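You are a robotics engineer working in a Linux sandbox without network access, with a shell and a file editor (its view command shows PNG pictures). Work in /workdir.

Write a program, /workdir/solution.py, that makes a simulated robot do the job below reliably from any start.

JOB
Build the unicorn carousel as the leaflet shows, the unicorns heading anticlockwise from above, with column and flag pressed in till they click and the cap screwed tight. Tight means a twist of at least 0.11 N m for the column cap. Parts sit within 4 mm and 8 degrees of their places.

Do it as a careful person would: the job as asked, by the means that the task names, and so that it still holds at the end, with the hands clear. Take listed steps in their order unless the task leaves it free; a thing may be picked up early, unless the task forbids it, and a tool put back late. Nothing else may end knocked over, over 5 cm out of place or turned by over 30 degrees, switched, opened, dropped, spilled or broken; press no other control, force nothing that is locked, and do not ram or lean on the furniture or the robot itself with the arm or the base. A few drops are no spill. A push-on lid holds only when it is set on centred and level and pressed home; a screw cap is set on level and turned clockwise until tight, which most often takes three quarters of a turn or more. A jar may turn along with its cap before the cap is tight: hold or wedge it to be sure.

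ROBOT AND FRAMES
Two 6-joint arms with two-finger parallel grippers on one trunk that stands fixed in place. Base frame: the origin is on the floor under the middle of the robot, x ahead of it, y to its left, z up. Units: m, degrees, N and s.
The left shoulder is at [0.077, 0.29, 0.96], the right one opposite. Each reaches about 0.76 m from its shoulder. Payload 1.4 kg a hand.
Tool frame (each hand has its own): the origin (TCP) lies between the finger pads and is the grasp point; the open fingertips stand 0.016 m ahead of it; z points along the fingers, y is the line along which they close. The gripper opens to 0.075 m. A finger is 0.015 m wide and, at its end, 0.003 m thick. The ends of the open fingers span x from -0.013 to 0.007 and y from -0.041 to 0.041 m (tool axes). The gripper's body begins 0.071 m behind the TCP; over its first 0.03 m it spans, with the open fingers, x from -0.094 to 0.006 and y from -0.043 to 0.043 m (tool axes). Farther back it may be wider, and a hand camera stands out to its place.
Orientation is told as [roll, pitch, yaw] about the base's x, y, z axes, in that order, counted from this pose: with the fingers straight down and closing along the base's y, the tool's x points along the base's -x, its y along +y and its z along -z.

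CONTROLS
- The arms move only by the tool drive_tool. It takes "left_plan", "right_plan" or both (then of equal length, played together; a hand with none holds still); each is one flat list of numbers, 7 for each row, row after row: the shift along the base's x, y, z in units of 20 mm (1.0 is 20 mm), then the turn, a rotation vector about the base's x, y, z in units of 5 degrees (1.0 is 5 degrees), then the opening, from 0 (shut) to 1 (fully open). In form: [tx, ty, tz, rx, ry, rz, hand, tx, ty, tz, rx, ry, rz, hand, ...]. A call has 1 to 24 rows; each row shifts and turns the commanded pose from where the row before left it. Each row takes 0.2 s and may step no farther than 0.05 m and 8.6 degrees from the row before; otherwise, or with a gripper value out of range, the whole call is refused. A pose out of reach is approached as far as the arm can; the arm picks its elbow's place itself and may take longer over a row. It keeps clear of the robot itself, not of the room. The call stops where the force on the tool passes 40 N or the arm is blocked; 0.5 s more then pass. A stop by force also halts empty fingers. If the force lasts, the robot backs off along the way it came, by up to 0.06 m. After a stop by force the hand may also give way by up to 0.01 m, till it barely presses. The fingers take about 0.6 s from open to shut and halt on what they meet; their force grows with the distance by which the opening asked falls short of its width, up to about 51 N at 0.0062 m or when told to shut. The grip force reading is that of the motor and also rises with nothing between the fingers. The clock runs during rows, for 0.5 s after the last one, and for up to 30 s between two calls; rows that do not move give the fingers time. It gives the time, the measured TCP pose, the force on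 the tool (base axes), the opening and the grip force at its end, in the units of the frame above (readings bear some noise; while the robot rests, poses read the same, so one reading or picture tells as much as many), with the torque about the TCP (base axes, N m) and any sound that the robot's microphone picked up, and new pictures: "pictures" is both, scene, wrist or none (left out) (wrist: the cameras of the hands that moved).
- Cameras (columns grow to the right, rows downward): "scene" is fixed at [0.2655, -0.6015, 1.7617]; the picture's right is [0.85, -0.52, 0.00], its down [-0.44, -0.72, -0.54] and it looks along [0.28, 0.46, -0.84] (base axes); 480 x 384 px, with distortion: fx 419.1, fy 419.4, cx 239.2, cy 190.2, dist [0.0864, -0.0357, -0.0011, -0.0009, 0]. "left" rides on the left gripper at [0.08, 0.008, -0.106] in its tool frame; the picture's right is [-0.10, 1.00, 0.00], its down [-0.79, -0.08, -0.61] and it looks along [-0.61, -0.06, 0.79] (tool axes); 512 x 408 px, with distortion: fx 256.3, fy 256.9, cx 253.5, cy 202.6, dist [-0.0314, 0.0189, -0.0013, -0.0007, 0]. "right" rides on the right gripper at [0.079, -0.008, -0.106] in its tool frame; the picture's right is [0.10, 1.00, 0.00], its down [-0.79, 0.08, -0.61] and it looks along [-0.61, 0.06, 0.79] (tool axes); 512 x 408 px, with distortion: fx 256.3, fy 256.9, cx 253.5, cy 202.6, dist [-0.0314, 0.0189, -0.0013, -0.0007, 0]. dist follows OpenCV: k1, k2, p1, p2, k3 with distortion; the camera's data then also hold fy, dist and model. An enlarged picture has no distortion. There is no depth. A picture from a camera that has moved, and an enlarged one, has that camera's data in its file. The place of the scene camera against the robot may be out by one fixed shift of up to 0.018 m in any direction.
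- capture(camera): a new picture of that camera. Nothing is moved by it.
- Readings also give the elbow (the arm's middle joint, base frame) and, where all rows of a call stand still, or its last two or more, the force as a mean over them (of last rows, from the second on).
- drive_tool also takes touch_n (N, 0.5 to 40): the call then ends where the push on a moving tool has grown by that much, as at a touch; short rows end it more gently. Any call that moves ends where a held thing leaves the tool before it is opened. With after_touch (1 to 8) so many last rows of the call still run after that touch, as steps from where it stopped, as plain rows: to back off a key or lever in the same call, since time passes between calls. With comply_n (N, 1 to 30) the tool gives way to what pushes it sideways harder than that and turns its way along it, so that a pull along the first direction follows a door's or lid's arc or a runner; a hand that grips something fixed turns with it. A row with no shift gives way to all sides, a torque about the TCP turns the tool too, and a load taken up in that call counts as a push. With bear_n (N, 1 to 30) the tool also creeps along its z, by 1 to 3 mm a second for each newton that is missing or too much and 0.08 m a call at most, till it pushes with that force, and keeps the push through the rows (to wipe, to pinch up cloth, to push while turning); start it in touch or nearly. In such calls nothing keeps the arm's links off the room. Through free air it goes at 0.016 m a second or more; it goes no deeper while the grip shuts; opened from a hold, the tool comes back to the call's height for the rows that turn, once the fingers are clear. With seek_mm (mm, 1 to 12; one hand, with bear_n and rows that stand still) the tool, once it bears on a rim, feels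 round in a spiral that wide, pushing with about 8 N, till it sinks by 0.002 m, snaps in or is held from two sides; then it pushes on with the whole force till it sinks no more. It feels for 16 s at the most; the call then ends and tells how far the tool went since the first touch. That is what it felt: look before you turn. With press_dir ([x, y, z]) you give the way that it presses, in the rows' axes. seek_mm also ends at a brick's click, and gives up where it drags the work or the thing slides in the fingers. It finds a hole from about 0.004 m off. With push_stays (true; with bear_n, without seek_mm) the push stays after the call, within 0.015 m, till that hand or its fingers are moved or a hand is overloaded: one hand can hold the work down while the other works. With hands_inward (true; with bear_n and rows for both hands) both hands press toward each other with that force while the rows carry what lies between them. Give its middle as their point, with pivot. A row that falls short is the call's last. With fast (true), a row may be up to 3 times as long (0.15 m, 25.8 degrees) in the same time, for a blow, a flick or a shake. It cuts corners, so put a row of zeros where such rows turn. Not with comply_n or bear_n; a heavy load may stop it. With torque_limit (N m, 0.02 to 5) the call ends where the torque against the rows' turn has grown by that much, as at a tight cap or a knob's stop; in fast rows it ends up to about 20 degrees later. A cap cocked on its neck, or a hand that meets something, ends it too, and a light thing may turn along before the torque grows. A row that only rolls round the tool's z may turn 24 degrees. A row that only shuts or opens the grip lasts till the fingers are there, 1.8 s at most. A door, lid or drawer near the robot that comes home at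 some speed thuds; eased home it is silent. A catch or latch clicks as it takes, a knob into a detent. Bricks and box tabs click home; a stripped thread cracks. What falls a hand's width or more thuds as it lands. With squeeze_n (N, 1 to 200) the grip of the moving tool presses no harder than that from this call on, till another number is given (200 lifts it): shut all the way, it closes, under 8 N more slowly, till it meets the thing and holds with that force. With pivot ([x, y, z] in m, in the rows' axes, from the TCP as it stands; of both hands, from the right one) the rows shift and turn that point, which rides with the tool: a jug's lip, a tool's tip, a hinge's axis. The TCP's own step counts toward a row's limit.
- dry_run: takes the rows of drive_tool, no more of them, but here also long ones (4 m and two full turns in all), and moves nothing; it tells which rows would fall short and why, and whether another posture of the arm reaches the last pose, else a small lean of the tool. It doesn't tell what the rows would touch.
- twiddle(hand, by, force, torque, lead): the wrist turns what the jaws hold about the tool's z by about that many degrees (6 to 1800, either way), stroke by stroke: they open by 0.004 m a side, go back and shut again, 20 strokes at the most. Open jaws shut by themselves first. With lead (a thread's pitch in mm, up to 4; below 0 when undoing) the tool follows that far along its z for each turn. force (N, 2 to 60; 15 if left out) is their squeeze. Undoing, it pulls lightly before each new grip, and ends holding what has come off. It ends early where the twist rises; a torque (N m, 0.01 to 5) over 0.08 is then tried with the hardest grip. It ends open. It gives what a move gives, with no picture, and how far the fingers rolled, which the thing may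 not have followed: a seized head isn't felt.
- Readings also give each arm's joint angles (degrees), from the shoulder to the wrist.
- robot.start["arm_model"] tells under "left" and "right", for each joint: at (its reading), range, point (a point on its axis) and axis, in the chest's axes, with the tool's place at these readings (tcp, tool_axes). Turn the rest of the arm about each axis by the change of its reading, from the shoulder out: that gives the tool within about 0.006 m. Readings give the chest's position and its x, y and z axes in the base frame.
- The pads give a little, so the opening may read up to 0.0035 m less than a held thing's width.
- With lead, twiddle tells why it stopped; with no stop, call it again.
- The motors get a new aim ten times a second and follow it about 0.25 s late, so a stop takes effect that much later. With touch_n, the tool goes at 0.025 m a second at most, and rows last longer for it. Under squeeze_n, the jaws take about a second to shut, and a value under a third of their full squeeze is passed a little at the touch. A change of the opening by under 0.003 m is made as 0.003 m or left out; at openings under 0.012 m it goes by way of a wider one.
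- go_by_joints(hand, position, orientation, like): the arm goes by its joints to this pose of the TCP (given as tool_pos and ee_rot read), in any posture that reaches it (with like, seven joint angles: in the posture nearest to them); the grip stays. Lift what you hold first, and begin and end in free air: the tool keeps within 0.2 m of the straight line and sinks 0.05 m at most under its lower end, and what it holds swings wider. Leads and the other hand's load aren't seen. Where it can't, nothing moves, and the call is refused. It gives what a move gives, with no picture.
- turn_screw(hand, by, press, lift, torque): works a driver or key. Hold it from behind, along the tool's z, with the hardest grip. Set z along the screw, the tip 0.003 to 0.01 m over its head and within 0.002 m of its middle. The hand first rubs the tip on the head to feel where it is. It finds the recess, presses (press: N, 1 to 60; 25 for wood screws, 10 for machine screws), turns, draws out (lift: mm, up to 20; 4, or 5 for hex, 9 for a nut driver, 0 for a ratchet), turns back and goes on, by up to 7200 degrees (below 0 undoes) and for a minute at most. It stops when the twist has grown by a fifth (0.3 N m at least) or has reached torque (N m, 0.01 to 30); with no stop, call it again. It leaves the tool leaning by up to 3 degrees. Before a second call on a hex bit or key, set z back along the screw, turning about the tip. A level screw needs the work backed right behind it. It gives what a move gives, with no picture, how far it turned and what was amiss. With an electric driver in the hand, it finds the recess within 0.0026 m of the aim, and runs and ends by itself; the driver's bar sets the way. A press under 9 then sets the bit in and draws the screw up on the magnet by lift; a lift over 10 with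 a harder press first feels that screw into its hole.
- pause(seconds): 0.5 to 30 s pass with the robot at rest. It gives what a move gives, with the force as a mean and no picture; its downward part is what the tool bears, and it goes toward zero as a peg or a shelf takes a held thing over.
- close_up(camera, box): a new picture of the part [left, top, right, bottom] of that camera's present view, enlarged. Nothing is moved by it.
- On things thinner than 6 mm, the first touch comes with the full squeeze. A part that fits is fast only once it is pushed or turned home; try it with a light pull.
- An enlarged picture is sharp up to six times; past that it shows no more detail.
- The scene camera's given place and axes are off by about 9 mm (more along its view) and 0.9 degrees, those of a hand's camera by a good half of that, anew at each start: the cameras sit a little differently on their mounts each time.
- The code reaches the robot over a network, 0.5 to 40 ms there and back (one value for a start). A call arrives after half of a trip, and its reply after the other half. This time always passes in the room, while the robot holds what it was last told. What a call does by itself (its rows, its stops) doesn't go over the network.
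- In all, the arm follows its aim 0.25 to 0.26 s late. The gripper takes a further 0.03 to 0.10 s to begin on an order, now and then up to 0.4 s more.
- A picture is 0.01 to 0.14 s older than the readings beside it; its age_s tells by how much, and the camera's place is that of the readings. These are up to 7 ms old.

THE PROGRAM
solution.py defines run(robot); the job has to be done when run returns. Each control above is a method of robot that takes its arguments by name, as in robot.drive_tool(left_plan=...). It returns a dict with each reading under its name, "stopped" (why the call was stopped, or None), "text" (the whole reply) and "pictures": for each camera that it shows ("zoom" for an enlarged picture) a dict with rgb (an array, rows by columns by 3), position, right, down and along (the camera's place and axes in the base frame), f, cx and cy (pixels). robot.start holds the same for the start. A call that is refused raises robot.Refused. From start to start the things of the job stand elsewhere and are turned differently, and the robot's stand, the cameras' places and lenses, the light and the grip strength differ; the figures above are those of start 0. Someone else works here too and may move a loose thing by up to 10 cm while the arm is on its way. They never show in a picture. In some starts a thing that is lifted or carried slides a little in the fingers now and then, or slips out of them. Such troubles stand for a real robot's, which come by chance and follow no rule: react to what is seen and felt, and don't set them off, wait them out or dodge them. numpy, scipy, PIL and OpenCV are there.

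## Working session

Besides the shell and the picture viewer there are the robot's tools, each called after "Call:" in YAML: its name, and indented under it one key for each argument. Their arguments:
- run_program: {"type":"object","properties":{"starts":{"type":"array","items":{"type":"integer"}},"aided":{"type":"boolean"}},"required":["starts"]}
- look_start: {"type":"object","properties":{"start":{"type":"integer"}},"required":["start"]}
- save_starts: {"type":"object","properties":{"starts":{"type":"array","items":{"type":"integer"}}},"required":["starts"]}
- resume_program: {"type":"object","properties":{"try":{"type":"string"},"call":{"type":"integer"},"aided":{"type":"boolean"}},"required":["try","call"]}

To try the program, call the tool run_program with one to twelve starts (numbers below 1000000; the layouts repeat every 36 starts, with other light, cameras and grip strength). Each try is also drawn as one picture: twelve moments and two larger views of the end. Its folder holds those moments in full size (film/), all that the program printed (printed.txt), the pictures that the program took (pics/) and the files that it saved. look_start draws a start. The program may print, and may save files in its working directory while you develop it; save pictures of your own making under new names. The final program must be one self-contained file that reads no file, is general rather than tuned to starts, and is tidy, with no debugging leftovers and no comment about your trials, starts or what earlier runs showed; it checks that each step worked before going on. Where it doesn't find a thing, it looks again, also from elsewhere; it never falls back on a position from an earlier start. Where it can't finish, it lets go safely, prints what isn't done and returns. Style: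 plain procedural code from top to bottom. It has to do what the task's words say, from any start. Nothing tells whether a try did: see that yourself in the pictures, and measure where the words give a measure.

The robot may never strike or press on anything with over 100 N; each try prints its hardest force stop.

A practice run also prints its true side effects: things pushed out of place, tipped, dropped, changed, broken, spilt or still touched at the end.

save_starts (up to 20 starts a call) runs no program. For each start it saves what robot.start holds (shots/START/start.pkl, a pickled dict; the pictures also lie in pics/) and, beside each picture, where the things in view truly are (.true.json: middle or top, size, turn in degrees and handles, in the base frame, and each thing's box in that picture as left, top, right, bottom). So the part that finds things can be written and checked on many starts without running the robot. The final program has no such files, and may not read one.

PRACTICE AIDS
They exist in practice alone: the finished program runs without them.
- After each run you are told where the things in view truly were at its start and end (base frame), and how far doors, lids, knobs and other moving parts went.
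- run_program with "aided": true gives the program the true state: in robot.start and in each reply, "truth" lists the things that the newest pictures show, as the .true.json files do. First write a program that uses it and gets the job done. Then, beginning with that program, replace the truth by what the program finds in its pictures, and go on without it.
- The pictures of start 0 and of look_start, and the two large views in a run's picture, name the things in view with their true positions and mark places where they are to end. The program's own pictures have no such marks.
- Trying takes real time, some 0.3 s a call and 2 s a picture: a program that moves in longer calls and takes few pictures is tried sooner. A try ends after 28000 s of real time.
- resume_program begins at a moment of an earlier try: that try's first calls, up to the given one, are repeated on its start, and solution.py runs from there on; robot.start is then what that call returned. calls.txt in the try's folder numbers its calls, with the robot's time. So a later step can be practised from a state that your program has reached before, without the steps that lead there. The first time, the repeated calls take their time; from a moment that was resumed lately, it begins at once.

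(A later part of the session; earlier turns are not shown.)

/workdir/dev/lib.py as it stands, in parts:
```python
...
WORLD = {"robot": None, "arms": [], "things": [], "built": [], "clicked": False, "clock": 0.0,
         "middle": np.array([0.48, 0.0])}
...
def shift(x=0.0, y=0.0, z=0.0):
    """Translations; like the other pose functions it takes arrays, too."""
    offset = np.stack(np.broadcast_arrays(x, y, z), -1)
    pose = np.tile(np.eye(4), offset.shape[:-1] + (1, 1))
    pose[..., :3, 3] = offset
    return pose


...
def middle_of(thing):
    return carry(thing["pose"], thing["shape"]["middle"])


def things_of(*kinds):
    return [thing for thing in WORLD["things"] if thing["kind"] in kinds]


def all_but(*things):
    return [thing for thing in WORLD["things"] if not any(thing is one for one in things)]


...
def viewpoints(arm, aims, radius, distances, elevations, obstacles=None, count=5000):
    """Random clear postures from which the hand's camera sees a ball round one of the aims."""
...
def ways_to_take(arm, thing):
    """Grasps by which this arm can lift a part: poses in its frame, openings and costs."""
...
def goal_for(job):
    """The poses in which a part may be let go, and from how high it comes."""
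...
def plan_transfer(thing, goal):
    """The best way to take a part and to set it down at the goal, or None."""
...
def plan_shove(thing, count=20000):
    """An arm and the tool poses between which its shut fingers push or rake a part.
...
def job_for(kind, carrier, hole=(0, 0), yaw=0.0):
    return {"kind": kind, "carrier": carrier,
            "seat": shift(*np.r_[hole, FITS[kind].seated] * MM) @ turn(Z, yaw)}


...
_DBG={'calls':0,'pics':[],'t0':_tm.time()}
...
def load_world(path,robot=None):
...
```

Call:
run_program:
  starts: [20,21,22,23,24,25]

```text
start 20: the program ran to its end; ended at 2074 s after 1064 calls; force stops 0; side effects: none; picture: runs/074_start20/film.png
truly, at the start (base frame, m): carousel base middle [0.407, -0.069, 0.763], turned -113.0 degrees; bearing disc middle [0.332, -0.483, 0.753], turned 131.0 degrees; carousel deck middle [0.524, -0.491, 0.764], turned -18.0 degrees; carousel pole middle [0.397, -0.278, 0.811], turned -99.0 degrees; long straw middle [0.563, -0.255, 0.769], turned 131.0 degrees; foam unicorn middle [0.354, 0.376, 0.779], turned 177.0 degrees; carousel pole middle [0.389, -0.327, 0.811], turned -99.0 degrees; foam unicorn middle [0.351, 0.326, 0.779], turned 177.0 degrees; carousel pole middle [0.381, -0.376, 0.811], turned -99.0 degrees; long straw middle [0.564, -0.325, 0.769], turned -71.0 degrees; foam unicorn middle [0.348, 0.277, 0.779], turned 177.0 degrees; carousel pole middle [0.373, -0.426, 0.811], turned -99.0 degrees; short straw middle [0.359, -0.227, 0.758], turned 36.0 degrees; foam unicorn middle [0.345, 0.227, 0.779], turned 177.0 degrees; striped canopy middle [0.573, 0.313, 0.777], turned -150.0 degrees; roof crown middle [0.56, 0.001, 0.752], turned -108.0 degrees
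truly, at the end (base frame, m): carousel base middle [0.405, -0.068, 0.763], turned -114.0 degrees; carousel deck middle [0.405, -0.068, 0.787], turned -179.0 degrees; carousel pole middle [0.461, -0.067, 0.837], turned 79.0 degrees; long straw middle [0.462, -0.067, 0.807], turned -28.0 degrees; foam unicorn middle [0.462, -0.065, 0.843], turned 93.0 degrees; carousel pole middle [0.406, -0.124, 0.837], turned 95.0 degrees; short straw middle [0.405, -0.012, 0.796], turned 103.0 degrees; foam unicorn middle [0.404, -0.012, 0.822], turned -176.0 degrees; carousel pole middle [0.405, -0.012, 0.837], turned -171.0 degrees; long straw middle [0.35, -0.068, 0.807], turned 98.0 degrees; foam unicorn middle [0.35, -0.07, 0.843], turned -85.0 degrees; carousel pole middle [0.35, -0.068, 0.837], turned -164.0 degrees; short straw middle [0.406, -0.124, 0.796], turned 151.0 degrees; foam unicorn middle [0.407, -0.123, 0.822], turned 0.0 degrees; striped canopy middle [0.405, -0.068, 0.909], turned -165.0 degrees; roof crown middle [0.405, -0.068, 0.937], turned -113.0 degrees
At 503 s: the right arm fell short.
At 635 s: there is no clear way for the right arm.
The carousel is built.

start 21: the program ran to its end; ended at 2064 s after 1078 calls; force stops 0; side effects: none; picture: runs/074_start21/film.png
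truly, at the start (base frame, m): carousel base middle [0.39, 0.05, 0.763], turned -90.0 degrees; bearing disc middle [0.381, -0.077, 0.745], turned -87.0 degrees; carousel deck middle [0.486, -0.364, 0.764], turned -135.0 degrees; carousel pole middle [0.327, -0.177, 0.811], turned -90.0 degrees; long straw middle [0.257, 0.03, 0.76], turned -142.0 degrees; foam unicorn middle [0.291, 0.47, 0.779], turned -171.0 degrees; carousel pole middle [0.327, -0.227, 0.811], turned -90.0 degrees; short straw middle [0.263, -0.407, 0.749], turned -123.0 degrees; foam unicorn middle [0.299, 0.42, 0.779], turned -171.0 degrees; carousel pole middle [0.327, -0.277, 0.811], turned -90.0 degrees; long straw middle [0.321, -0.396, 0.76], turned 115.0 degrees; foam unicorn middle [0.307, 0.371, 0.779], turned -171.0 degrees; carousel pole middle [0.327, -0.327, 0.811], turned -90.0 degrees; short straw middle [0.321, -0.137, 0.758], turned -158.0 degrees; foam unicorn middle [0.315, 0.322, 0.779], turned -171.0 degrees; striped canopy middle [0.481, 0.458, 0.777], turned -108.0 degrees
truly, at the end (base frame, m): carousel base middle [0.397, 0.049, 0.763], turned -93.0 degrees; bearing disc middle [0.397, 0.049, 0.767], turned -58.0 degrees; carousel deck middle [0.397, 0.048, 0.787], turned 127.0 degrees; carousel pole middle [0.352, 0.015, 0.837], turned 75.0 degrees; long straw middle [0.441, 0.082, 0.807], turned -21.0 degrees; foam unicorn middle [0.441, 0.083, 0.843], turned 129.0 degrees; carousel pole middle [0.441, 0.082, 0.837], turned 173.0 degrees; foam unicorn middle [0.362, 0.092, 0.822], turned -143.0 degrees; carousel pole middle [0.431, 0.004, 0.837], turned 143.0 degrees; long straw middle [0.352, 0.014, 0.807], turned 62.0 degrees; foam unicorn middle [0.352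, 0.013, 0.843], turned -58.0 degrees; short straw middle [0.431, 0.004, 0.796], turned -17.0 degrees; foam unicorn middle [0.431, 0.004, 0.822], turned 38.0 degrees; striped canopy middle [0.396, 0.048, 0.909], turned -138.0 degrees; roof crown middle [0.396, 0.049, 0.937], turned 108.0 degrees; striped column middle [0.397, 0.048, 0.869], turned 149.0 degrees
At 1440 s: the canopy is not in its place.
The carousel is built.

start 22: the program ran to its end; ended at 1872 s after 876 calls; force stops 0; side effects: none; picture: runs/074_start22/film.png
truly, at the start (base frame, m): carousel base middle [0.414, 0.062, 0.763], turned -78.0 degrees; bearing disc middle [0.372, -0.124, 0.754], turned 144.0 degrees; carousel deck middle [0.564, -0.303, 0.764], turned 59.0 degrees; carousel pole middle [0.374, -0.181, 0.811], turned -91.0 degrees; long straw middle [0.459, -0.054, 0.76], turned -99.0 degrees; foam unicorn middle [0.331, 0.483, 0.779], turned 175.0 degrees; carousel pole middle [0.373, -0.231, 0.811], turned -91.0 degrees; short straw middle [0.549, -0.157, 0.758], turned 22.0 degrees; foam unicorn middle [0.326, 0.433, 0.779], turned 175.0 degrees; carousel pole middle [0.373, -0.281, 0.811], turned -91.0 degrees; long straw middle [0.309, -0.421, 0.76], turned -40.0 degrees; foam unicorn middle [0.322, 0.383, 0.779], turned 175.0 degrees; carousel pole middle [0.372, -0.331, 0.811], turned -91.0 degrees; short straw middle [0.252, -0.167, 0.749], turned -35.0 degrees; foam unicorn middle [0.317, 0.333, 0.779], turned 175.0 degrees; striped canopy middle [0.548, 0.453, 0.775], turned 77.0 degrees
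truly, at the end (base frame, m): carousel base middle [0.414, 0.063, 0.763], turned -78.0 degrees; bearing disc middle [0.414, 0.063, 0.767], turned 179.0 degrees; carousel deck middle [0.413, 0.062, 0.787], turned 51.0 degrees; long straw middle [0.37, 0.098, 0.807], turned -153.0 degrees; foam unicorn middle [0.339, 0.493, 0.779], turned 174.0 degrees; carousel pole middle [0.37, 0.098, 0.837], turned -53.0 degrees; short straw middle [0.378, 0.019, 0.796], turned -2.0 degrees; foam unicorn middle [0.334, 0.444, 0.779], turned 168.0 degrees; carousel pole middle [0.449, 0.106, 0.837], turned -119.0 degrees; long straw middle [0.457, 0.027, 0.807], turned 93.0 degrees; foam unicorn middle [0.43, 0.294, 0.755], turned -22.0 degrees; short straw middle [0.449, 0.106, 0.796], turned -22.0 degrees; foam unicorn middle [0.448, 0.107, 0.822], turned 142.0 degrees; striped canopy middle [0.556, 0.46, 0.775], turned 76.0 degrees; roof crown middle [0.588, -0.012, 0.752], turned 129.0 degrees; striped column middle [0.413, 0.062, 0.869], turned -157.0 degrees
At 1133 s: the hand is not holding the white unicorn properly.
At 1350 s: the fallen unicorn cannot be taken.
At 1402 s: the fallen unicorn is not where it was.
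At 1462 s: the left arm was stopped.
At 1558 s: the right arm was stopped.
At 1607 s: the left arm was stopped.
At 1730 s: the hand is not holding the fallen unicorn properly.
At 1776 s: the hand is not holding the fallen unicorn properly.
At 1865 s: the left arm was stopped.
Traceback (most recent call last):
  File "solution.py", line 3479, in run
    step(*arguments)
    ~~~~^^^^^^^^^^^^
  File "solution.py", line 3435, in thread_on_poles
    install([job_for(kinds[k % 2], pole) for k, pole in enumerate(poles)])
    ~~~~~~~^^^^^^^^^^^^^^^^^^^^^^^^^^^^^^^^^^^^^^^^^^^^^^^^^^^^^^^^^^^^^^^
  File "solution.py", line 3388, in install
    raise mishap
  File "solution.py", line 3378, in install
    arm = (correct if on_carrier else put)(job, thing)
  File "solution.py", line 3161, in put
    arm = holder_of(thing) or fetch(thing, goal_for(job))["arm"]
                              ~~~~~^^^^^^^^^^^^^^^^^^^^^^
  File "solution.py", line 2231, in fetch
    stand_up(thing)
    ~~~~~~~~^^^^^^^
  File "solution.py", line 2214, in stand_up
    plan = fetch(unicorn, anywhere(places[lean(places) < DEG]))
  File "solution.py", line 2228, in fetch
    take(thing, plan)
    ~~~~^^^^^^^^^^^^^
  File "solution.py", line 2136, in take
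    arm, deck = grip(thing, plan), things_of("deck")[0]
                ~~~~^^^^^^^^^^^^^
  File "solution.py", line 2121, in grip
    set_jaws(arm, 0)
    ~~~~~~~~^^^^^^^^
  File "solution.py", line 430, in set_jaws
    drive(arm, [arm["command"]], **options)
    ~~~~~^^^^^^^^^^^^^^^^^^^^^^^^^^^^^^^^^^
  File "solution.py", line 295, in drive
    raise Stopped(f"the {arm['side']} arm was stopped")
<run_path>.Stopped: the left arm was stopped
Stopped, because the left arm was stopped. Not done: the unicorns, the canopy, the cap, screwing the cap tight, checking the unicorns' headings, the crown, the flag, checking the headings again.

start 23: the program ran to its end; ended at 2228 s after 1149 calls; force stops 0; side effects: none; picture: runs/074_start23/film.png
truly, at the start (base frame, m): carousel base middle [0.402, 0.068, 0.763], turned -86.0 degrees; bearing disc middle [0.222, -0.177, 0.745], turned 102.0 degrees; carousel deck middle [0.562, -0.299, 0.763], turned 121.0 degrees; carousel pole middle [0.348, -0.176, 0.811], turned -91.0 degrees; long straw middle [0.269, 0.008, 0.76], turned 125.0 degrees; foam unicorn middle [0.312, 0.446, 0.779], turned -180.0 degrees; carousel pole middle [0.348, -0.226, 0.811], turned -91.0 degrees; short straw middle [0.417, -0.369, 0.758], turned 141.0 degrees; foam unicorn middle [0.313, 0.396, 0.779], turned -180.0 degrees; carousel pole middle [0.347, -0.276, 0.811], turned -91.0 degrees; long straw middle [0.403, -0.14, 0.769], turned 171.0 degrees; foam unicorn middle [0.313, 0.346, 0.779], turned -180.0 degrees; carousel pole middle [0.346, -0.326, 0.811], turned -91.0 degrees; short straw middle [0.24, -0.099, 0.749], turned 107.0 degrees; foam unicorn middle [0.314, 0.296, 0.779], turned -180.0 degrees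; striped canopy middle [0.494, 0.4, 0.777], turned -18.0 degrees
truly, at the end (base frame, m): carousel base middle [0.406, 0.068, 0.763], turned -86.0 degrees; carousel deck middle [0.406, 0.068, 0.787], turned -53.0 degrees; carousel pole middle [0.362, 0.034, 0.837], turned 52.0 degrees; long straw middle [0.45, 0.103, 0.807], turned -167.0 degrees; foam unicorn middle [0.448, 0.106, 0.843], turned 127.0 degrees; carousel pole middle [0.449, 0.105, 0.837], turned 142.0 degrees; short straw middle [0.373, 0.113, 0.796], turned -74.0 degrees; foam unicorn middle [0.372, 0.112, 0.822], turned -143.0 degrees; carousel pole middle [0.44, 0.023, 0.837], turned 141.0 degrees; long straw middle [0.362, 0.034, 0.807], turned -61.0 degrees; foam unicorn middle [0.362, 0.033, 0.843], turned -55.0 degrees; carousel pole middle [0.373, 0.113, 0.837], turned -145.0 degrees; short straw middle [0.44, 0.023, 0.796], turned -101.0 degrees; foam unicorn middle [0.44, 0.023, 0.822], turned 37.0 degrees; striped canopy middle [0.406, 0.069, 0.909], turned -55.0 degrees; roof crown middle [0.406, 0.069, 0.937], turned 57.0 degrees
At 421 s: the left arm fell short.
At 1534 s: the cap is not where it was.
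At 2058 s: the hand is not holding the flag properly.
The carousel is built.

start 24: the program ran to its end; ended at 2272 s after 1189 calls; force stops 0; side effects: none; picture: runs/074_start24/film.png
truly, at the start (base frame, m): carousel base middle [0.437, -0.091, 0.763], turned -95.0 degrees; bearing disc middle [0.578, -0.059, 0.745], turned -12.0 degrees; carousel deck middle [0.561, -0.548, 0.764], turned -118.0 degrees; carousel pole middle [0.399, -0.341, 0.811], turned -91.0 degrees; long straw middle [0.529, -0.393, 0.769], turned -107.0 degrees; foam unicorn middle [0.364, 0.349, 0.779], turned 171.0 degrees; carousel pole middle [0.398, -0.391, 0.811], turned -91.0 degrees; short straw middle [0.485, -0.318, 0.758], turned -142.0 degrees; foam unicorn middle [0.357, 0.3, 0.779], turned 171.0 degrees; carousel pole middle [0.397, -0.441, 0.811], turned -91.0 degrees; long straw middle [0.576, -0.241, 0.76], turned -135.0 degrees; foam unicorn middle [0.349, 0.251, 0.779], turned 171.0 degrees; carousel pole middle [0.396, -0.491, 0.811], turned -91.0 degrees; short straw middle [0.55, -0.422, 0.758], turned 11.0 degrees; foam unicorn middle [0.341, 0.201, 0.779], turned 171.0 degrees; striped canopy middle [0.562, 0.261, 0.777], turned -28.0 degrees
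truly, at the end (base frame, m): carousel base middle [0.436, -0.099, 0.763], turned -94.0 degrees; bearing disc middle [0.437, -0.099, 0.767], turned -127.0 degrees; carousel deck middle [0.436, -0.099, 0.787], turned -13.0 degrees; carousel pole middle [0.424, -0.153, 0.837], turned 38.0 degrees; long straw middle [0.449, -0.044, 0.807], turned 40.0 degrees; foam unicorn middle [0.425, -0.153, 0.843], turned -11.0 degrees; carousel pole middle [0.383, -0.086, 0.837], turned 27.0 degrees; short straw middle [0.491, -0.111, 0.796], turned -37.0 degrees; foam unicorn middle [0.491, -0.11, 0.822], turned 79.0 degrees; carousel pole middle [0.491, -0.111, 0.837], turned 121.0 degrees; long straw middle [0.424, -0.154, 0.807], turned -30.0 degrees; foam unicorn middle [0.448, -0.044, 0.843], turned 168.0 degrees; carousel pole middle [0.449, -0.044, 0.837], turned 34.0 degrees; short straw middle [0.382, -0.086, 0.796], turned 119.0 degrees; foam unicorn middle [0.382, -0.087, 0.822], turned -101.0 degrees; striped canopy middle [0.436, -0.099, 0.909], turned -167.0 degrees
The carousel is built.

start 25: the program ran to its end; ended at 404 s after 173 calls; force stops 0; side effects: none; picture: runs/074_start25/film.png
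truly, at the start (base frame, m): carousel base middle [0.55, 0.122, 0.763], turned -101.0 degrees; bearing disc middle [0.793, -0.182, 0.745], turned 26.0 degrees; carousel deck middle [0.605, -0.313, 0.764], turned 151.0 degrees; carousel pole middle [0.477, -0.127, 0.811], turned -90.0 degrees; long straw middle [0.368, 0.058, 0.76], turned 173.0 degrees; foam unicorn middle [0.439, 0.473, 0.779], turned -171.0 degrees; carousel pole middle [0.477, -0.177, 0.811], turned -90.0 degrees; short straw middle [0.43, -0.01, 0.749], turned 38.0 degrees; foam unicorn middle [0.447, 0.423, 0.779], turned -171.0 degrees; carousel pole middle [0.477, -0.227, 0.811], turned -90.0 degrees; long straw middle [0.374, -0.278, 0.76], turned -109.0 degrees; foam unicorn middle [0.456, 0.374, 0.779], turned -171.0 degrees; carousel pole middle [0.477, -0.277, 0.811], turned -90.0 degrees; short straw middle [0.53, -0.036, 0.749], turned 72.0 degrees; foam unicorn middle [0.464, 0.325, 0.779], turned -171.0 degrees; striped canopy middle [0.663, 0.456, 0.777], turned -157.0 degrees
truly, at the end (base frame, m): carousel base middle [0.55, 0.122, 0.763], turned -101.0 degrees; bearing disc middle [0.793, -0.182, 0.745], turned 26.0 degrees; carousel deck middle [0.605, -0.313, 0.764], turned 151.0 degrees; carousel pole middle [0.477, -0.127, 0.811], turned -90.0 degrees; long straw middle [0.368, 0.058, 0.76], turned 173.0 degrees; foam unicorn middle [0.439, 0.473, 0.779], turned -171.0 degrees; carousel pole middle [0.477, -0.177, 0.811], turned -90.0 degrees; short straw middle [0.43, -0.01, 0.749], turned 38.0 degrees; foam unicorn middle [0.447, 0.423, 0.779], turned -171.0 degrees; carousel pole middle [0.477, -0.227, 0.811], turned -90.0 degrees; long straw middle [0.374,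 -0.278, 0.76], turned -109.0 degrees; foam unicorn middle [0.456, 0.374, 0.779], turned -171.0 degrees; carousel pole middle [0.477, -0.277, 0.811], turned -90.0 degrees; short straw middle [0.53, -0.036, 0.749], turned 72.0 degrees; foam unicorn middle [0.464, 0.325, 0.779], turned -171.0 degrees; striped canopy middle [0.663, 0.456, 0.777], turned -157.0 degrees
Traceback (most recent call last):
  File "solution.py", line 3479, in run
    step(*arguments)
    ~~~~^^^^^^^^^^^^
  File "solution.py", line 1744, in take_stock
    find_small(kind, pictures)
    ~~~~~~~~~~^^^^^^^^^^^^^^^^
  File "solution.py", line 1674, in find_small
    raise Trouble(f"the {kind} is not to be found")
<run_path>.Trouble: the disc is not to be found
Stopped, because the disc is not to be found. Not done: finding the parts, making room, the bearing disc, the deck, the column, the poles, the straws, the unicorns, the canopy, the cap, screwing the cap tight, checking the unicorns' headings, the crown, the flag, checking the headings again.
```

```bash
cd /workdir; ./lg 074_start25 "zzz" 170 80 400 | tail -40; sed -n 196,312p src/70_search.py | cut -c1-150
```

```text
[83|182] leaflet 0.89 [839.1 107.7 874.2]
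[89|198] recognise deck share 0.77 colours 1.00 [ 605.9 -316.9  764.1] lean 0.1 moved 4.1
[89|198] gap 8.5
[95|216] recognise canopy share 0.86 colours 0.51 [670.8 452.5 776.5] lean 0.1 moved 3.5
[95|216] gap 8.4
[101|231] recognise column share 0.81 colours 0.49 [647.5 -15.7 761.4] lean 91.1 moved 23.1
[101|231] gap -1.1
[101|231] board 0.92 [ 543.3 -203.4  743.8]
[101|231] board 0.90 [558.6 386.6 743.2]
[101|231] pole board 0.91 -0.54
[101|231] unicorn board 0.90 9.05
[101|231] purple [ 2.52 -2.07  3.51 -1.67]
[173|404] saved end
    for _ in range(2):
        if share < 0.77:
            guesses = [variant for pose in search(thing, pictures, maps)
                       for variant in variants(thing, pose)]
            refine(thing, pictures, guesses + [thing["pose"]])
            share = refit(thing, pictures)
    if thing["kind"] == "column":                         # its clear neck may be at the other end
        reverse = thing["pose"] @ shift(z=112.7 * MM) @ turn(X, np.pi)
        share = refine(thing, pictures, [thing["pose"], reverse], 2 * MM)
    colours = support(pictures, maps, thing["shape"], thing["pose"][None]).mean()
    say("recognise", thing["kind"], f"share {share:.2f} colours {colours:.2f}", mm(middle_of(thing)), f"lean {lean(thing['pose']) / DEG:.1f} moved {no
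    thing["sure"] = (share > (0.4 if colours > 0.9 else 0.5) and colours > 0.1
                     or share > 0.75 and colour_share(pictures, thing) > 0.3)
    if thing["kind"] == "pole":                           # many an edge looks like half a pole
        thing["sure"] &= share > 0.76 and ground_gap(thing["shape"], thing["pose"]) < 15 * MM
    if thing["sure"]:
        lay_down(thing, pictures)
    else:
        thing["pose"] = before
    return thing["sure"]


def nearer_arm(point):
    return min(WORLD["arms"], key=lambda arm: norm(arm["stand"][:3, 3] - point))


def views_of(thing, margin=0.015):
    """Pictures of a thing from two sides."""
    centre, radius = middle_of(thing), thing["shape"]["radius"]
    arm = min(WORLD["arms"], key=lambda arm: bool(arm["held"]) + norm(arm["stand"][:3, 3] - centre))
    park(other(arm))
    _DBG["tag"] = (thing["kind"], _DBG["calls"], thing["pose"].copy())  #D
    corners = thing["shape"]["corners"]
    points = centre + 0.8 * (carry(thing["pose"], RANDOM.choice(corners, 24)) - centre)
    postures = viewpoints(arm, centre, radius + margin, (0.17 + radius, 0.36 + radius), (25, 85))
    return [snap(arm, centre, radius + margin)
            for _ in tour(arm, postures, points, all_but(thing), 2, 0.3 + radius)]


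def survey(arms, xs, ys, count):
    """Pictures of a part of the table; each arm takes those of its own side."""
    pictures = []
    _DBG["tag"] = None  #D
    for arm in arms:
        park(other(arm))
        points = lattice(xs, ys, [TABLE + 0.01])
        points = points[(points[:, 1] * arm["sign"] > -0.1) | (len(arms) == 1)]
        postures = viewpoints(arm, points, 0.1, (0.3, 0.5), (35, 90))
        pictures += [snap(arm) for _ in tour(arm, postures, points, WORLD["things"], count, 0.42)]
    return pictures


def survey_table():
    x, y = WORLD["middle"]
    xs, ys = x + np.arange(-0.2, 0.32, 0.05), y + np.arange(-0.56, 0.55, 0.05)
    return survey(WORLD["arms"], xs, ys, 7)


def is_there(thing):
    try:
        return recognise(thing, views_of(thing))
    except NoWay:
        return False


def spot(thing, pictures):
    """Look closely at the likeliest places of a thing in these pictures, till it is found."""
    decoys, before = [], thing["pose"]
    for _ in range(3):
        for pose in search(thing, pictures, evidence(pictures, thing, decoys))[:1]:
            thing.update(pose=pose, sure=False)
            if is_there(thing):
                return True
            decoys.append(dict(thing))
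            thing["pose"] = before
    return False


def locate(thing):
    """Make sure of where a loose thing is: where it was, else near by, else anywhere."""
    if is_there(thing):
        return
    centre, offsets = middle_of(thing), np.arange(-0.15, 0.16, 0.05)
    if not (spot(thing, survey([nearer_arm(centre)], centre[0] + offsets, centre[1] + offsets, 3))
            or spot(thing, survey_table())):
        raise Trouble(f"the {thing['kind']} is not to be found")


def best_pictures(pictures, thing, count=5):
    return sorted(pictures, key=lambda picture: -len(drawn(picture, thing)[0]))[:count]


def find_large(kind, pictures):
    """Find something large in the survey's pictures, and in more of them if need be."""
    thing = new_thing(kind, np.eye(4))
    for needed in (0.7, 0.65, 0.6, 0.55, 0.5):
        for pose in search(thing, pictures, evidence(pictures, thing)):
            thing["pose"] = pose
            share = refine(thing, best_pictures(pictures, thing), variants(thing, pose), 0.012)
            say(kind, f"{share:.2f}", mm(middle_of(thing)))  #D
            if share > needed:
                thing["sure"] = True
                return
            if needed < 0.68:
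                pictures += views_of(thing)
    raise Trouble(f"the {kind} is not to be found")


def find_small(kind, pictures):
    thing = new_thing(kind, np.eye(4))
    for _ in range(2):
        if spot(thing, pictures):
            return
        pictures += survey_table()
    raise Trouble(f"the {kind} is not to be found")
```

View /workdir/runs/074_start25/film.png

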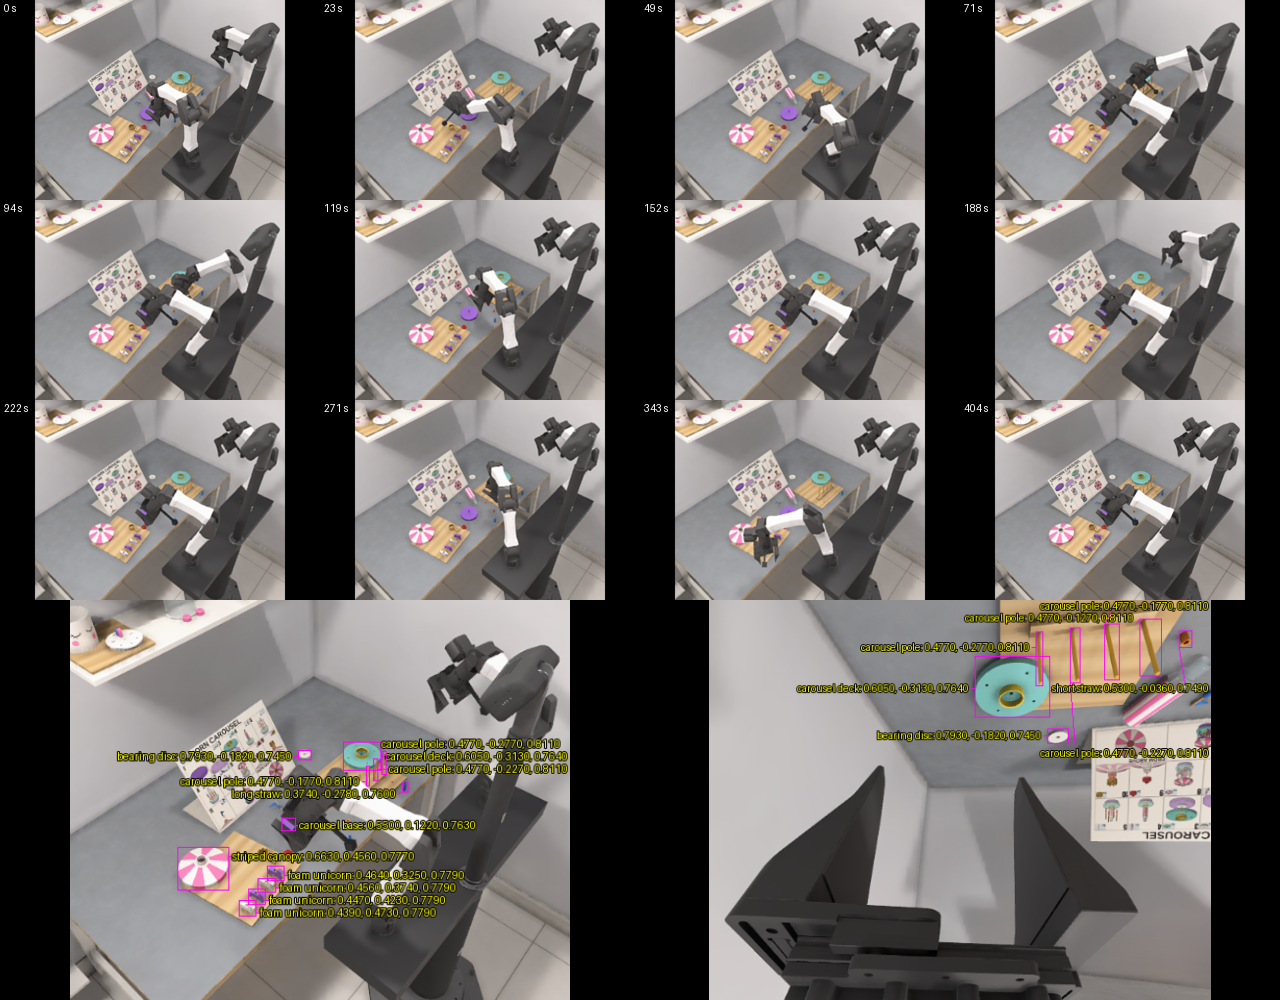

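```bash
cd /workdir; sed -n 1,112p src/70_search.py | cut -c1-150; sed -n 1,53p src/65_views.py | cut -c1-150; ./lg 074_start25 "zzz" 170 0 88 | tail -12
```

```text
# ------------------------------------------------------------------------------- finding things

# Ranges of hue and saturation and the least brightness, with the table's grey as 1.
COLOURS = {"purple": (250, 295, 0.33, 1, 0.45), "teal": (140, 185, 0.18, 1, 0.6),
           "blue": (200, 235, 0.4, 1, 0.4), "red": (345, 9, 0.35, 1, 0.5),
           "orange": (9, 29, 0.64, 1, 0.5), "gold": (30, 55, 0.64, 1, 0.4),
           "brass": (31, 55, 0.55, 1, 0.35), "wood": (22, 50, 0.3, 0.68, 0.7),
           "pink": (310, 350, 0.25, 0.8, 0.6), "white": (0, 359.99, 0, 0.27, 1.25)}


def coloured(picture, colour, lenience=0.0):
    if "hsv" not in picture:
        picture["hsv"] = cv2.split(cv2.cvtColor(picture["smooth"] / picture["arm"]["grey"],
                                                cv2.COLOR_RGB2HSV))
    hue, saturation, value = picture["hsv"]
    first, last, dull, vivid, dark = COLOURS[colour]
    return (((hue - first) % 360 <= (last - first) % 360) & (saturation >= dull - lenience)
            & (saturation <= vivid) & (value > dark - 2.5 * lenience))


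def uncovered(picture, things, boards):
    """A mask of the picture that is 0 where the hands or these things are."""
    mask = np.ones(picture["rgb"].shape[:2], np.uint8)
    hands = moved_balls(inv(picture["pose"]), picture["hands"])
    for (x, y, z, radius) in hands[hands[:, 2] > 0.02]:
        spot = np.array([x, y]) / z * picture["f"] + picture["centre"]
        cv2.circle(mask, np.int32(spot).tolist(), int(1.1 * radius / z * picture["f"]), 0, -1)
    for thing in things:
        for solid in thing["shape"]["solids"][thing["kind"].endswith("board") and not boards:]:
            points = carry(thing["pose"], corners_of(solid))
            if carry(inv(picture["pose"]), points)[:, 2].max() > 0.02:
                hull = cv2.convexHull(np.int32(pixels(picture, points).clip(-9000, 9000)))
                cv2.fillConvexPoly(mask, hull, 0)
    return cv2.erode(mask, np.ones((5, 5)))


def evidence(pictures, thing, decoys=()):
    """For each picture and colour of the thing: 1 where it shows, -1 where not, 0 if in doubt."""
    known = [one for one in all_but(thing) if one["sure"]] + list(decoys)
    maps = []
    for picture in pictures:
        free = uncovered(picture, known, thing["kind"] == "board")
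        blur = max(1, MM * picture["scale"])
        maps.append([])
        for colour, _ in thing["shape"]["paint"]:
            value = np.maximum(2.0 * coloured(picture, colour), coloured(picture, "white")) - 1
            value = cv2.dilate(np.float32(value), np.ones((2 * round(blur) + 1,) * 2)) * free
            maps[-1].append(np.pad(cv2.GaussianBlur(value, (0, 0), 1.3 * blur), 1))
    return maps


def support(pictures, maps, shape, poses):
    """For each pose and picture, how well the colours agree, from -1 to 1."""
    def values(picture, image, points):
        return sample(image, pixels(picture, carry(poses, points)) + 1)

    scores = []
    for picture, images in zip(pictures, maps):
        means = [values(picture, image, points).mean(1)
                 for image, (_, points) in zip(images, shape["paint"])]
        scores.append(0.5 * means[0] + 0.5 * np.mean(means, axis=0))
        if "surround" in shape:
            scores[-1] -= values(picture, images[0], shape["surround"] * MM).clip(0).mean(1)
    return np.array(scores).T


def resting(shape, rest, rows):
    """Poses on the table. Rows are x, y, lift, yaw and two tilts."""
    x, y, lift, yaw, roll, pitch = rows.T
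    poses = (shift(x, y) @ turn(X, roll) @ turn(Y, pitch) @ turn(Z, yaw) @ turn(X, rest * DEG)
             @ shift(*-shape["paint"][0][1].mean(0)))
    poses[:, 2, 3] += TABLE + abs(lift) - carry(poses, shape["corners"])[..., 2].min(1)
    return poses


def search(thing, pictures, maps):
    """The poses, one for each way of lying, that fit the colours best; the best comes first."""
    shape, found = thing["shape"], []
    height = TABLE + min(shape["middle"][2], 0.02)
    seeds = np.vstack([on_level(picture, np.argwhere(images[0] > 0.2)[:, ::-1] - 1, height)
                       for picture, images in zip(pictures, maps)])
    low, high = WORLD["middle"] + shape.get("area", ((-0.3, -0.7), (0.45, 0.7)))
    seeds = seeds[((seeds[:, :2] > low) & (seeds[:, :2] < high)).all(1)]
    if not len(seeds):
        return []
    _, first = np.unique(np.round(seeds / (shape["radius"] / 8)), axis=0, return_index=True)
    free = np.array([1, 1, 0, 1, 0, 0] if shape.get("level") else [1] * 6)
    tilt = min(0.12, 0.004 / shape["radius"])
    spread = np.r_[[0.3 * shape["radius"]] * 2, 4 * MM, 0.7, tilt, tilt]
    for rest in shape.get("lies", shape["rests"]):
        rows = RANDOM.normal(0, spread * [1, 1, 1, 10, 0.5, 0.5], (3000, 6)) * free
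        rows[:, :2] += seeds[RANDOM.choice(first, 3000), :2]
        for step in 0.72 ** np.arange(9):
            rows[:, :2] = rows[:, :2].clip(low, high)
            poses = resting(shape, rest, rows)
            scores = support(pictures, maps, shape, poses).clip(-0.4).sum(1)
            scores -= 0.05 * norm(rows[:, [2, 4, 5]] / [0.01, 0.2, 0.2], axis=1) ** 2
            best = np.argsort(-scores)[:int(60 * step) + 5]
            steps = RANDOM.normal(0, step * spread, (400, 6)) * RANDOM.integers(0, 2, (400, 6))
            rows = np.r_[rows[best], rows[RANDOM.choice(best, 400)] + steps * free]
        found.append((scores[best[0]], poses[best[0]]))
    thing["scores"] = sorted([score for score, _ in found])[::-1]  #D
    return [pose for _, pose in sorted(found, key=lambda pair: -pair[0])]


def variants(thing, pose):
    """The pose turned in the ways that the thing's colours cannot tell apart."""
    centre = shift(*carry(pose, thing["shape"]["paint"][0][1].mean(0)))
    return [centre @ turn(Z, yaw * DEG) @ inv(centre) @ pose
            for yaw in thing["shape"].get("yaws", [0])]


# ---------------------------------------------------------------------------------------- views

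def viewpoints(arm, aims, radius, distances, elevations, obstacles=None, count=5000):
    """Random clear postures from which the hand's camera sees a ball round one of the aims."""
    lens = arm["lens"]
    spots = RANDOM.uniform(0, arm["size"], (1000, 2))
    sights = unit(np.insert((spots - [lens["cx"], lens["cy"]]) / lens["f"], 2, 1, axis=1))
    ranges = RANDOM.uniform(*distances, 1000)
    hand = moved_balls(inv(arm["mount"]), hand_balls(arm["width"])[:IN_VIEW])
    spare = np.arccos(sights @ unit(hand[:, :3]).T) - hand[:, 3] / norm(hand[:, :3], axis=1)
    rim = np.minimum(spots, arm["size"] - spots).min(1) / lens["f"] * sights[:, 2] ** 2
    spare = np.minimum(spare.min(1), rim) * ranges * (sights[:, 2] > 0.8)
    chosen = RANDOM.choice(np.flatnonzero(spare > min(radius, np.quantile(spare, 0.98))), count)
    centres = RANDOM.choice(np.reshape(aims, (-1, 3)), count)
    heading = bearing(centres - arm["root"][:3, 3]) + RANDOM.uniform(-110, 110, count) * DEG
    cameras = (hand_pose(heading, RANDOM.uniform(-35, 100, count) * DEG)
               @ turn(Z, RANDOM.uniform(-60, 60, count) * DEG) @ arm["mount"])
    along = np.einsum("nij,nj->ni", cameras[:, :3, :3], sights[chosen])
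    cameras[:, :3, 3] = centres - along * ranges[chosen, None]
    joints = solve_joints(arm["root"], cameras @ inv(arm["mount"]))
    elevation = np.arcsin(-along[:, 2]) / DEG
    good = (leeway(joints) > 3 * DEG) & (elevation > elevations[0]) & (elevation < elevations[1])
    joints = joints[good & (joints[:, 2] > 50 * DEG)][:250]     # a stretched arm is read badly
    return joints[room(arm, joints, obstacles) > 0.025]


def sightlines(arm, postures, points, things):
    """For each posture and point: whether the camera sees it, and the way from it to the camera."""
    cameras, lens = tool_pose(arm["root"], postures) @ arm["mount"], arm["lens"]
    local, eyes = carry(inv(cameras), points), cameras[:, :3, 3]
    spots = local[..., :2] / np.maximum(local[..., 2:], MM) * lens["f"] + [lens["cx"], lens["cy"]]
    seen = ((spots > 8) & (spots < arm["size"] - 8)).all(-1)
    own = moved_balls(inv(arm["mount"]), hand_balls(arm["width"])[:IN_VIEW])
    beside = arm_balls(other(arm), posture(other(arm)), other(arm)["width"])
    for row, eye, ahead in zip(seen, eyes, local):
        row[row] = ~(hidden_by_balls(own, ahead[row], np.zeros(3))
                     | hidden_by_balls(beside, points[row], eye))
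    solid = [thing for thing in things if thing["kind"] != "unknown"]
    return seen & ~hidden_by_solids(solid, points, eyes), eyes[:, None] - points


def tour(arm, postures, points, things, count, near_enough):
    """Visit postures that between them show the points well and from different sides."""
    seen, ways = sightlines(arm, postures, points, things)
    wanted = seen / np.maximum(norm(ways, axis=-1), near_enough) ** 3 * (0.3 + unit(ways)[..., 2])
    for _ in range(count):
        gain = wanted.sum(1) / (wanted.sum(1).max(initial=0) + 1e-9)
        i = go_to_one(arm, postures, 0.05 * effort(arm, postures) - gain)
        yield
        apart = norm(unit(ways) - unit(ways[i]), axis=-1)
        wanted = wanted * np.where(seen[i], 0.55 * np.minimum(apart, 0.9), 1)


[26|53] cal left 0 [1.5 1.8 1.1 1.3 1.5 1.6 0.7 1.9 1. ] [2.6 0. ] [153.99 157.56 164.34]
[50|111] cal right 0 [1.5 1.8 1.1 1.3 1.5 1.6 0.7 1.9 1.  0.7 1.  0.5 1.2 1.9 1.6 0.5 1.1 1. ] [2.8 2.8] [152.02 151.09 153.72]
[83|182] leaflet 0.89 [839.1 107.7 874.2]
```

```bash
cd /workdir; cat > dev/t62.py <<'E'
from lib import *
from lib import _DBG
import lib,time
_DBG['draw']=0;_DBG['looks']=0; lib.say=print
load_world('../runs/074_start25/end.pkl')
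print([t['kind'] for t in WORLD['things']])
d=things_of('disc')[0]; d['pose']=shift(0.793,-0.182,0.7405)
arm=WORLD['arms'][1]
centre,radius=middle_of(d),d['shape']['radius']
for k in range(3):
    P=viewpoints(arm, centre, radius + .015, (0.17 + radius, 0.36 + radius), (25, 85)); print(len(P))
WORLD['things']=all_but(things_of('unknown')[0])
P=viewpoints(arm, centre, radius + .015, (0.17 + radius, 0.36 + radius), (25, 85)); print(len(P))
d['sure']=True
job=job_for('disc',things_of('base')[0])
print([len(ways_to_take(a,d)[0]) for a in WORLD['arms']])
print(plan_transfer(d,goal_for(job)))
try: print(plan_shove(d)[1:])
except Trouble as t: print(t)
E
./py t62.py; ls runs/074_start25/pics | sed -n '60,200p' | grep -v json | tr '\n' ' '; sed -n 100,173p runs/074_start25/calls.txt | awk '{print $1,$2,$4}' | tr '\n' ';'; grep -n "def snap" -A28 src/60_vision.py | cut -c1-130; sed -n 44,48p src/45_parts.py;  sed -n 103,119p src/45_parts.py
```

```text
['stand', 'walls', 'unknown', 'base', 'leaflet', 'deck', 'canopy', 'column', 'pole board', 'unicorn board', 'purple unicorn', 'white unicorn', 'purple unicorn', 'white unicorn', 'pole', 'pole', 'pole', 'pole', 'disc']
3
1
2
46
[0, 0]
None
shove right 19.4 [ 0.9  0.2 12. ] [-45.7  -4.9  -9. ] [ 0.88 -0.02 -0.48] [12. 12. 12.  0.  0.] [ 7.75 85.35 40.96 -6.48  7.74 79.73]
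(array([[-0.1 ,  0.47,  0.88,  0.78],
       [ 0.97,  0.24, -0.02, -0.18],
       [-0.22,  0.85, -0.48,  0.76],
       [ 0.  ,  0.  ,  0.  ,  1.  ]]), array([[-0.1 ,  0.47,  0.88,  0.74],
       [ 0.97,  0.24, -0.02, -0.19],
       [-0.22,  0.85, -0.48,  0.76],
       [ 0.  ,  0.  ,  0.  ,  1.  ]]), np.float64(0.009000000000000001))
086_zoom.png 090_zoom.png 092_zoom.png 096_zoom.png 098_zoom.png 101_zoom.png 103_zoom.png 105_zoom.png 110_zoom.png 113_zoom.png 118_zoom.png 120_zoom.png 124_zoom.png 127_zoom.png 132_zoom.png 134_zoom.png 138_zoom.png 140_zoom.png 142_zoom.png 146_zoom.png 148_zoom.png 151_zoom.png 154_zoom.png 157_zoom.png 159_zoom.png 161_zoom.png 164_zoom.png 167_zoom.png 172_zoom.png 175_zoom.png 177_zoom.png 181_zoom.png 183_zoom.png 185_zoom.png 188_zoom.png 192_zoom.png 194_zoom.png 196_zoom.png 198_zoom.png 202_zoom.png 204_zoom.png 207_zoom.png 100 231.4 drive_tool;101 231.4 close_up;102 240.0 drive_tool;103 240.7 drive_tool;104 243.8 drive_tool;105 243.8 close_up;106 248.3 drive_tool;107 248.3 close_up;108 253.7 drive_tool;109 256.0 drive_tool;110 256.0 close_up;111 261.1 drive_tool;112 261.2 close_up;113 265.3 drive_tool;114 265.3 close_up;115 270.7 drive_tool;116 272.2 drive_tool;117 272.2 close_up;118 276.3 drive_tool;119 276.3 close_up;120 279.7 drive_tool;121 282.6 drive_tool;122 282.6 close_up;123 286.5 drive_tool;124 286.5 close_up;125 291.9 drive_tool;126 293.2 drive_tool;127 293.2 close_up;128 296.3 drive_tool;129 296.3 close_up;130 300.9 drive_tool;131 300.9 close_up;132 305.2 drive_tool;133 305.2 close_up;134 310.6 drive_tool;135 311.5 drive_tool;136 311.5 close_up;137 317.6 drive_tool;138 323.8 drive_tool;139 326.5 drive_tool;140 326.5 close_up;141 331.9 drive_tool;142 333.8 drive_tool;143 333.9 close_up;144 337.8 drive_tool;145 337.8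 close_up;146 343.1 drive_tool;147 343.9 drive_tool;148 343.9 close_up;149 347.6 drive_tool;150 347.6 close_up;151 352.1 drive_tool;152 352.2 close_up;153 357.6 drive_tool;154 359.9 drive_tool;155 359.9 close_up;156 364.1 drive_tool;157 368.2 drive_tool;158 368.2 close_up;159 370.7 drive_tool;160 370.7 close_up;161 376.1 drive_tool;162 376.1 close_up;163 380.8 drive_tool;164 380.8 close_up;165 386.1 drive_tool;166 387.2 drive_tool;167 387.2 close_up;168 392.2 drive_tool;169 392.2 close_up;170 397.8 drive_tool;171 399.1 drive_tool;172 399.1 close_up;173 404.5 drive_tool;6:def snap(arm, centre=None, radius=1.0):
7-    """An undistorted picture from the hand's camera, enlarged round a point if one is given."""
8-    camera, lens, size = tool_now(arm) @ arm["mount"], arm["lens"], arm["size"]
9-    local = 0.4 * UP if centre is None else carry(inv(camera), centre)
10-    span = 2 * max(radius, 0.07) * lens["f"] * norm(local) / local[2] ** 2
11-    half = size / 2 * np.clip(span / size[1], 1 / 6, 1)
12-    middle = np.clip(local[:2] / local[2] * lens["f"] + [lens["cx"], lens["cy"]], half, size - half)
13-    corners = np.r_[middle - half, middle + half].tolist()
14-    told = WORLD["robot"].close_up(camera=arm["side"], box=corners)["pictures"]["zoom"]
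15-    own = moved_balls(tool_now(arm), hand_balls(arm["width"])[:IN_VIEW])
16-    picture = {"rgb": told["rgb"], "f": told["f"], "centre": np.array([told["cx"], told["cy"]]),
17-               "pose": camera, "arm": arm, "scale": told["f"] / norm(local),
18-               "smooth": cv2.GaussianBlur(told["rgb"].astype(np.float32), (0, 0), 0.8),
19-               "hands": np.r_[own, arm_balls(other(arm), posture(other(arm)), other(arm)["width"])],
20-               "loads": [one["held"] for one in WORLD["arms"] if one["held"]]}
21-    snapped(picture, told)  #D
22-    return picture
23-
24-
25-def pixels(picture, points):
26-    local = carry(inv(picture["pose"]), points)
27-    return local[..., :2] / np.maximum(local[..., 2:], MM) * picture["f"] + picture["centre"]
28-
29-
30-def rays(picture, spots):
31-    flat = (np.asarray(spots, float) - picture["centre"]) / picture["f"]
32-    return unit(np.insert(flat, 2, 1, axis=-1)) @ picture["pose"][:3, :3].T
33-
34-
    "disc": joined(
        lathe([(4.2, 1.4), (5.6, 0), (24.7, 0), (24.7, 10), (5.6, 10), (4.2, 8.6), (4.2, 1.4, 0)]),
        rod(25, 0, 10), hoop(20, 5, 5.5), painted("white", circle(22, 10), circle(13, 10, 6)),
        surround=circle(40, 0), rests=[0]),
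    "deck": joined(
        SLAB, painted("wood", square(128, BOARD)), surround=square(152, 0),
        rests=[0], yaws=(0, 90), level=True),
    "pole board": joined(
        SLAB, plank((-74, -90, BOARD), (-48, 90, 26.7)),
        *[rod(3, BOARD, 17, (-111, y)) for _, y in RACK_HOLES], level=True),
    "unicorn board": joined(
        SLAB, plank((-68, -113, BOARD), (-42, -87, 20)),
        *[rod(3, BOARD, 30, peg) for peg in UNICORN_PEGS],
        painted("purple", [(x + along, y, 34) for x, y in UNICORN_PEGS for along in (-15, 0, 15)]),
        level=True),
    "leaflet": joined(
        plank((-210, -1, 0), (210, 1, 305)),
        painted("white", lattice(range(-200, 201, 50), [0], (8, 100, 190, 298))),
        surround=lattice(range(-200, 201, 50), [-15], [-10]), rests=[-30], level=True,
        area=((0.15, -0.2), (0.5, 0.2))),
    "stand": joined(box((-200, -500, 0), (162, 500, 905)), rod(45, 893, 975, (60, 300)),
                    rod(45, 893, 975, (60, -300))),
```

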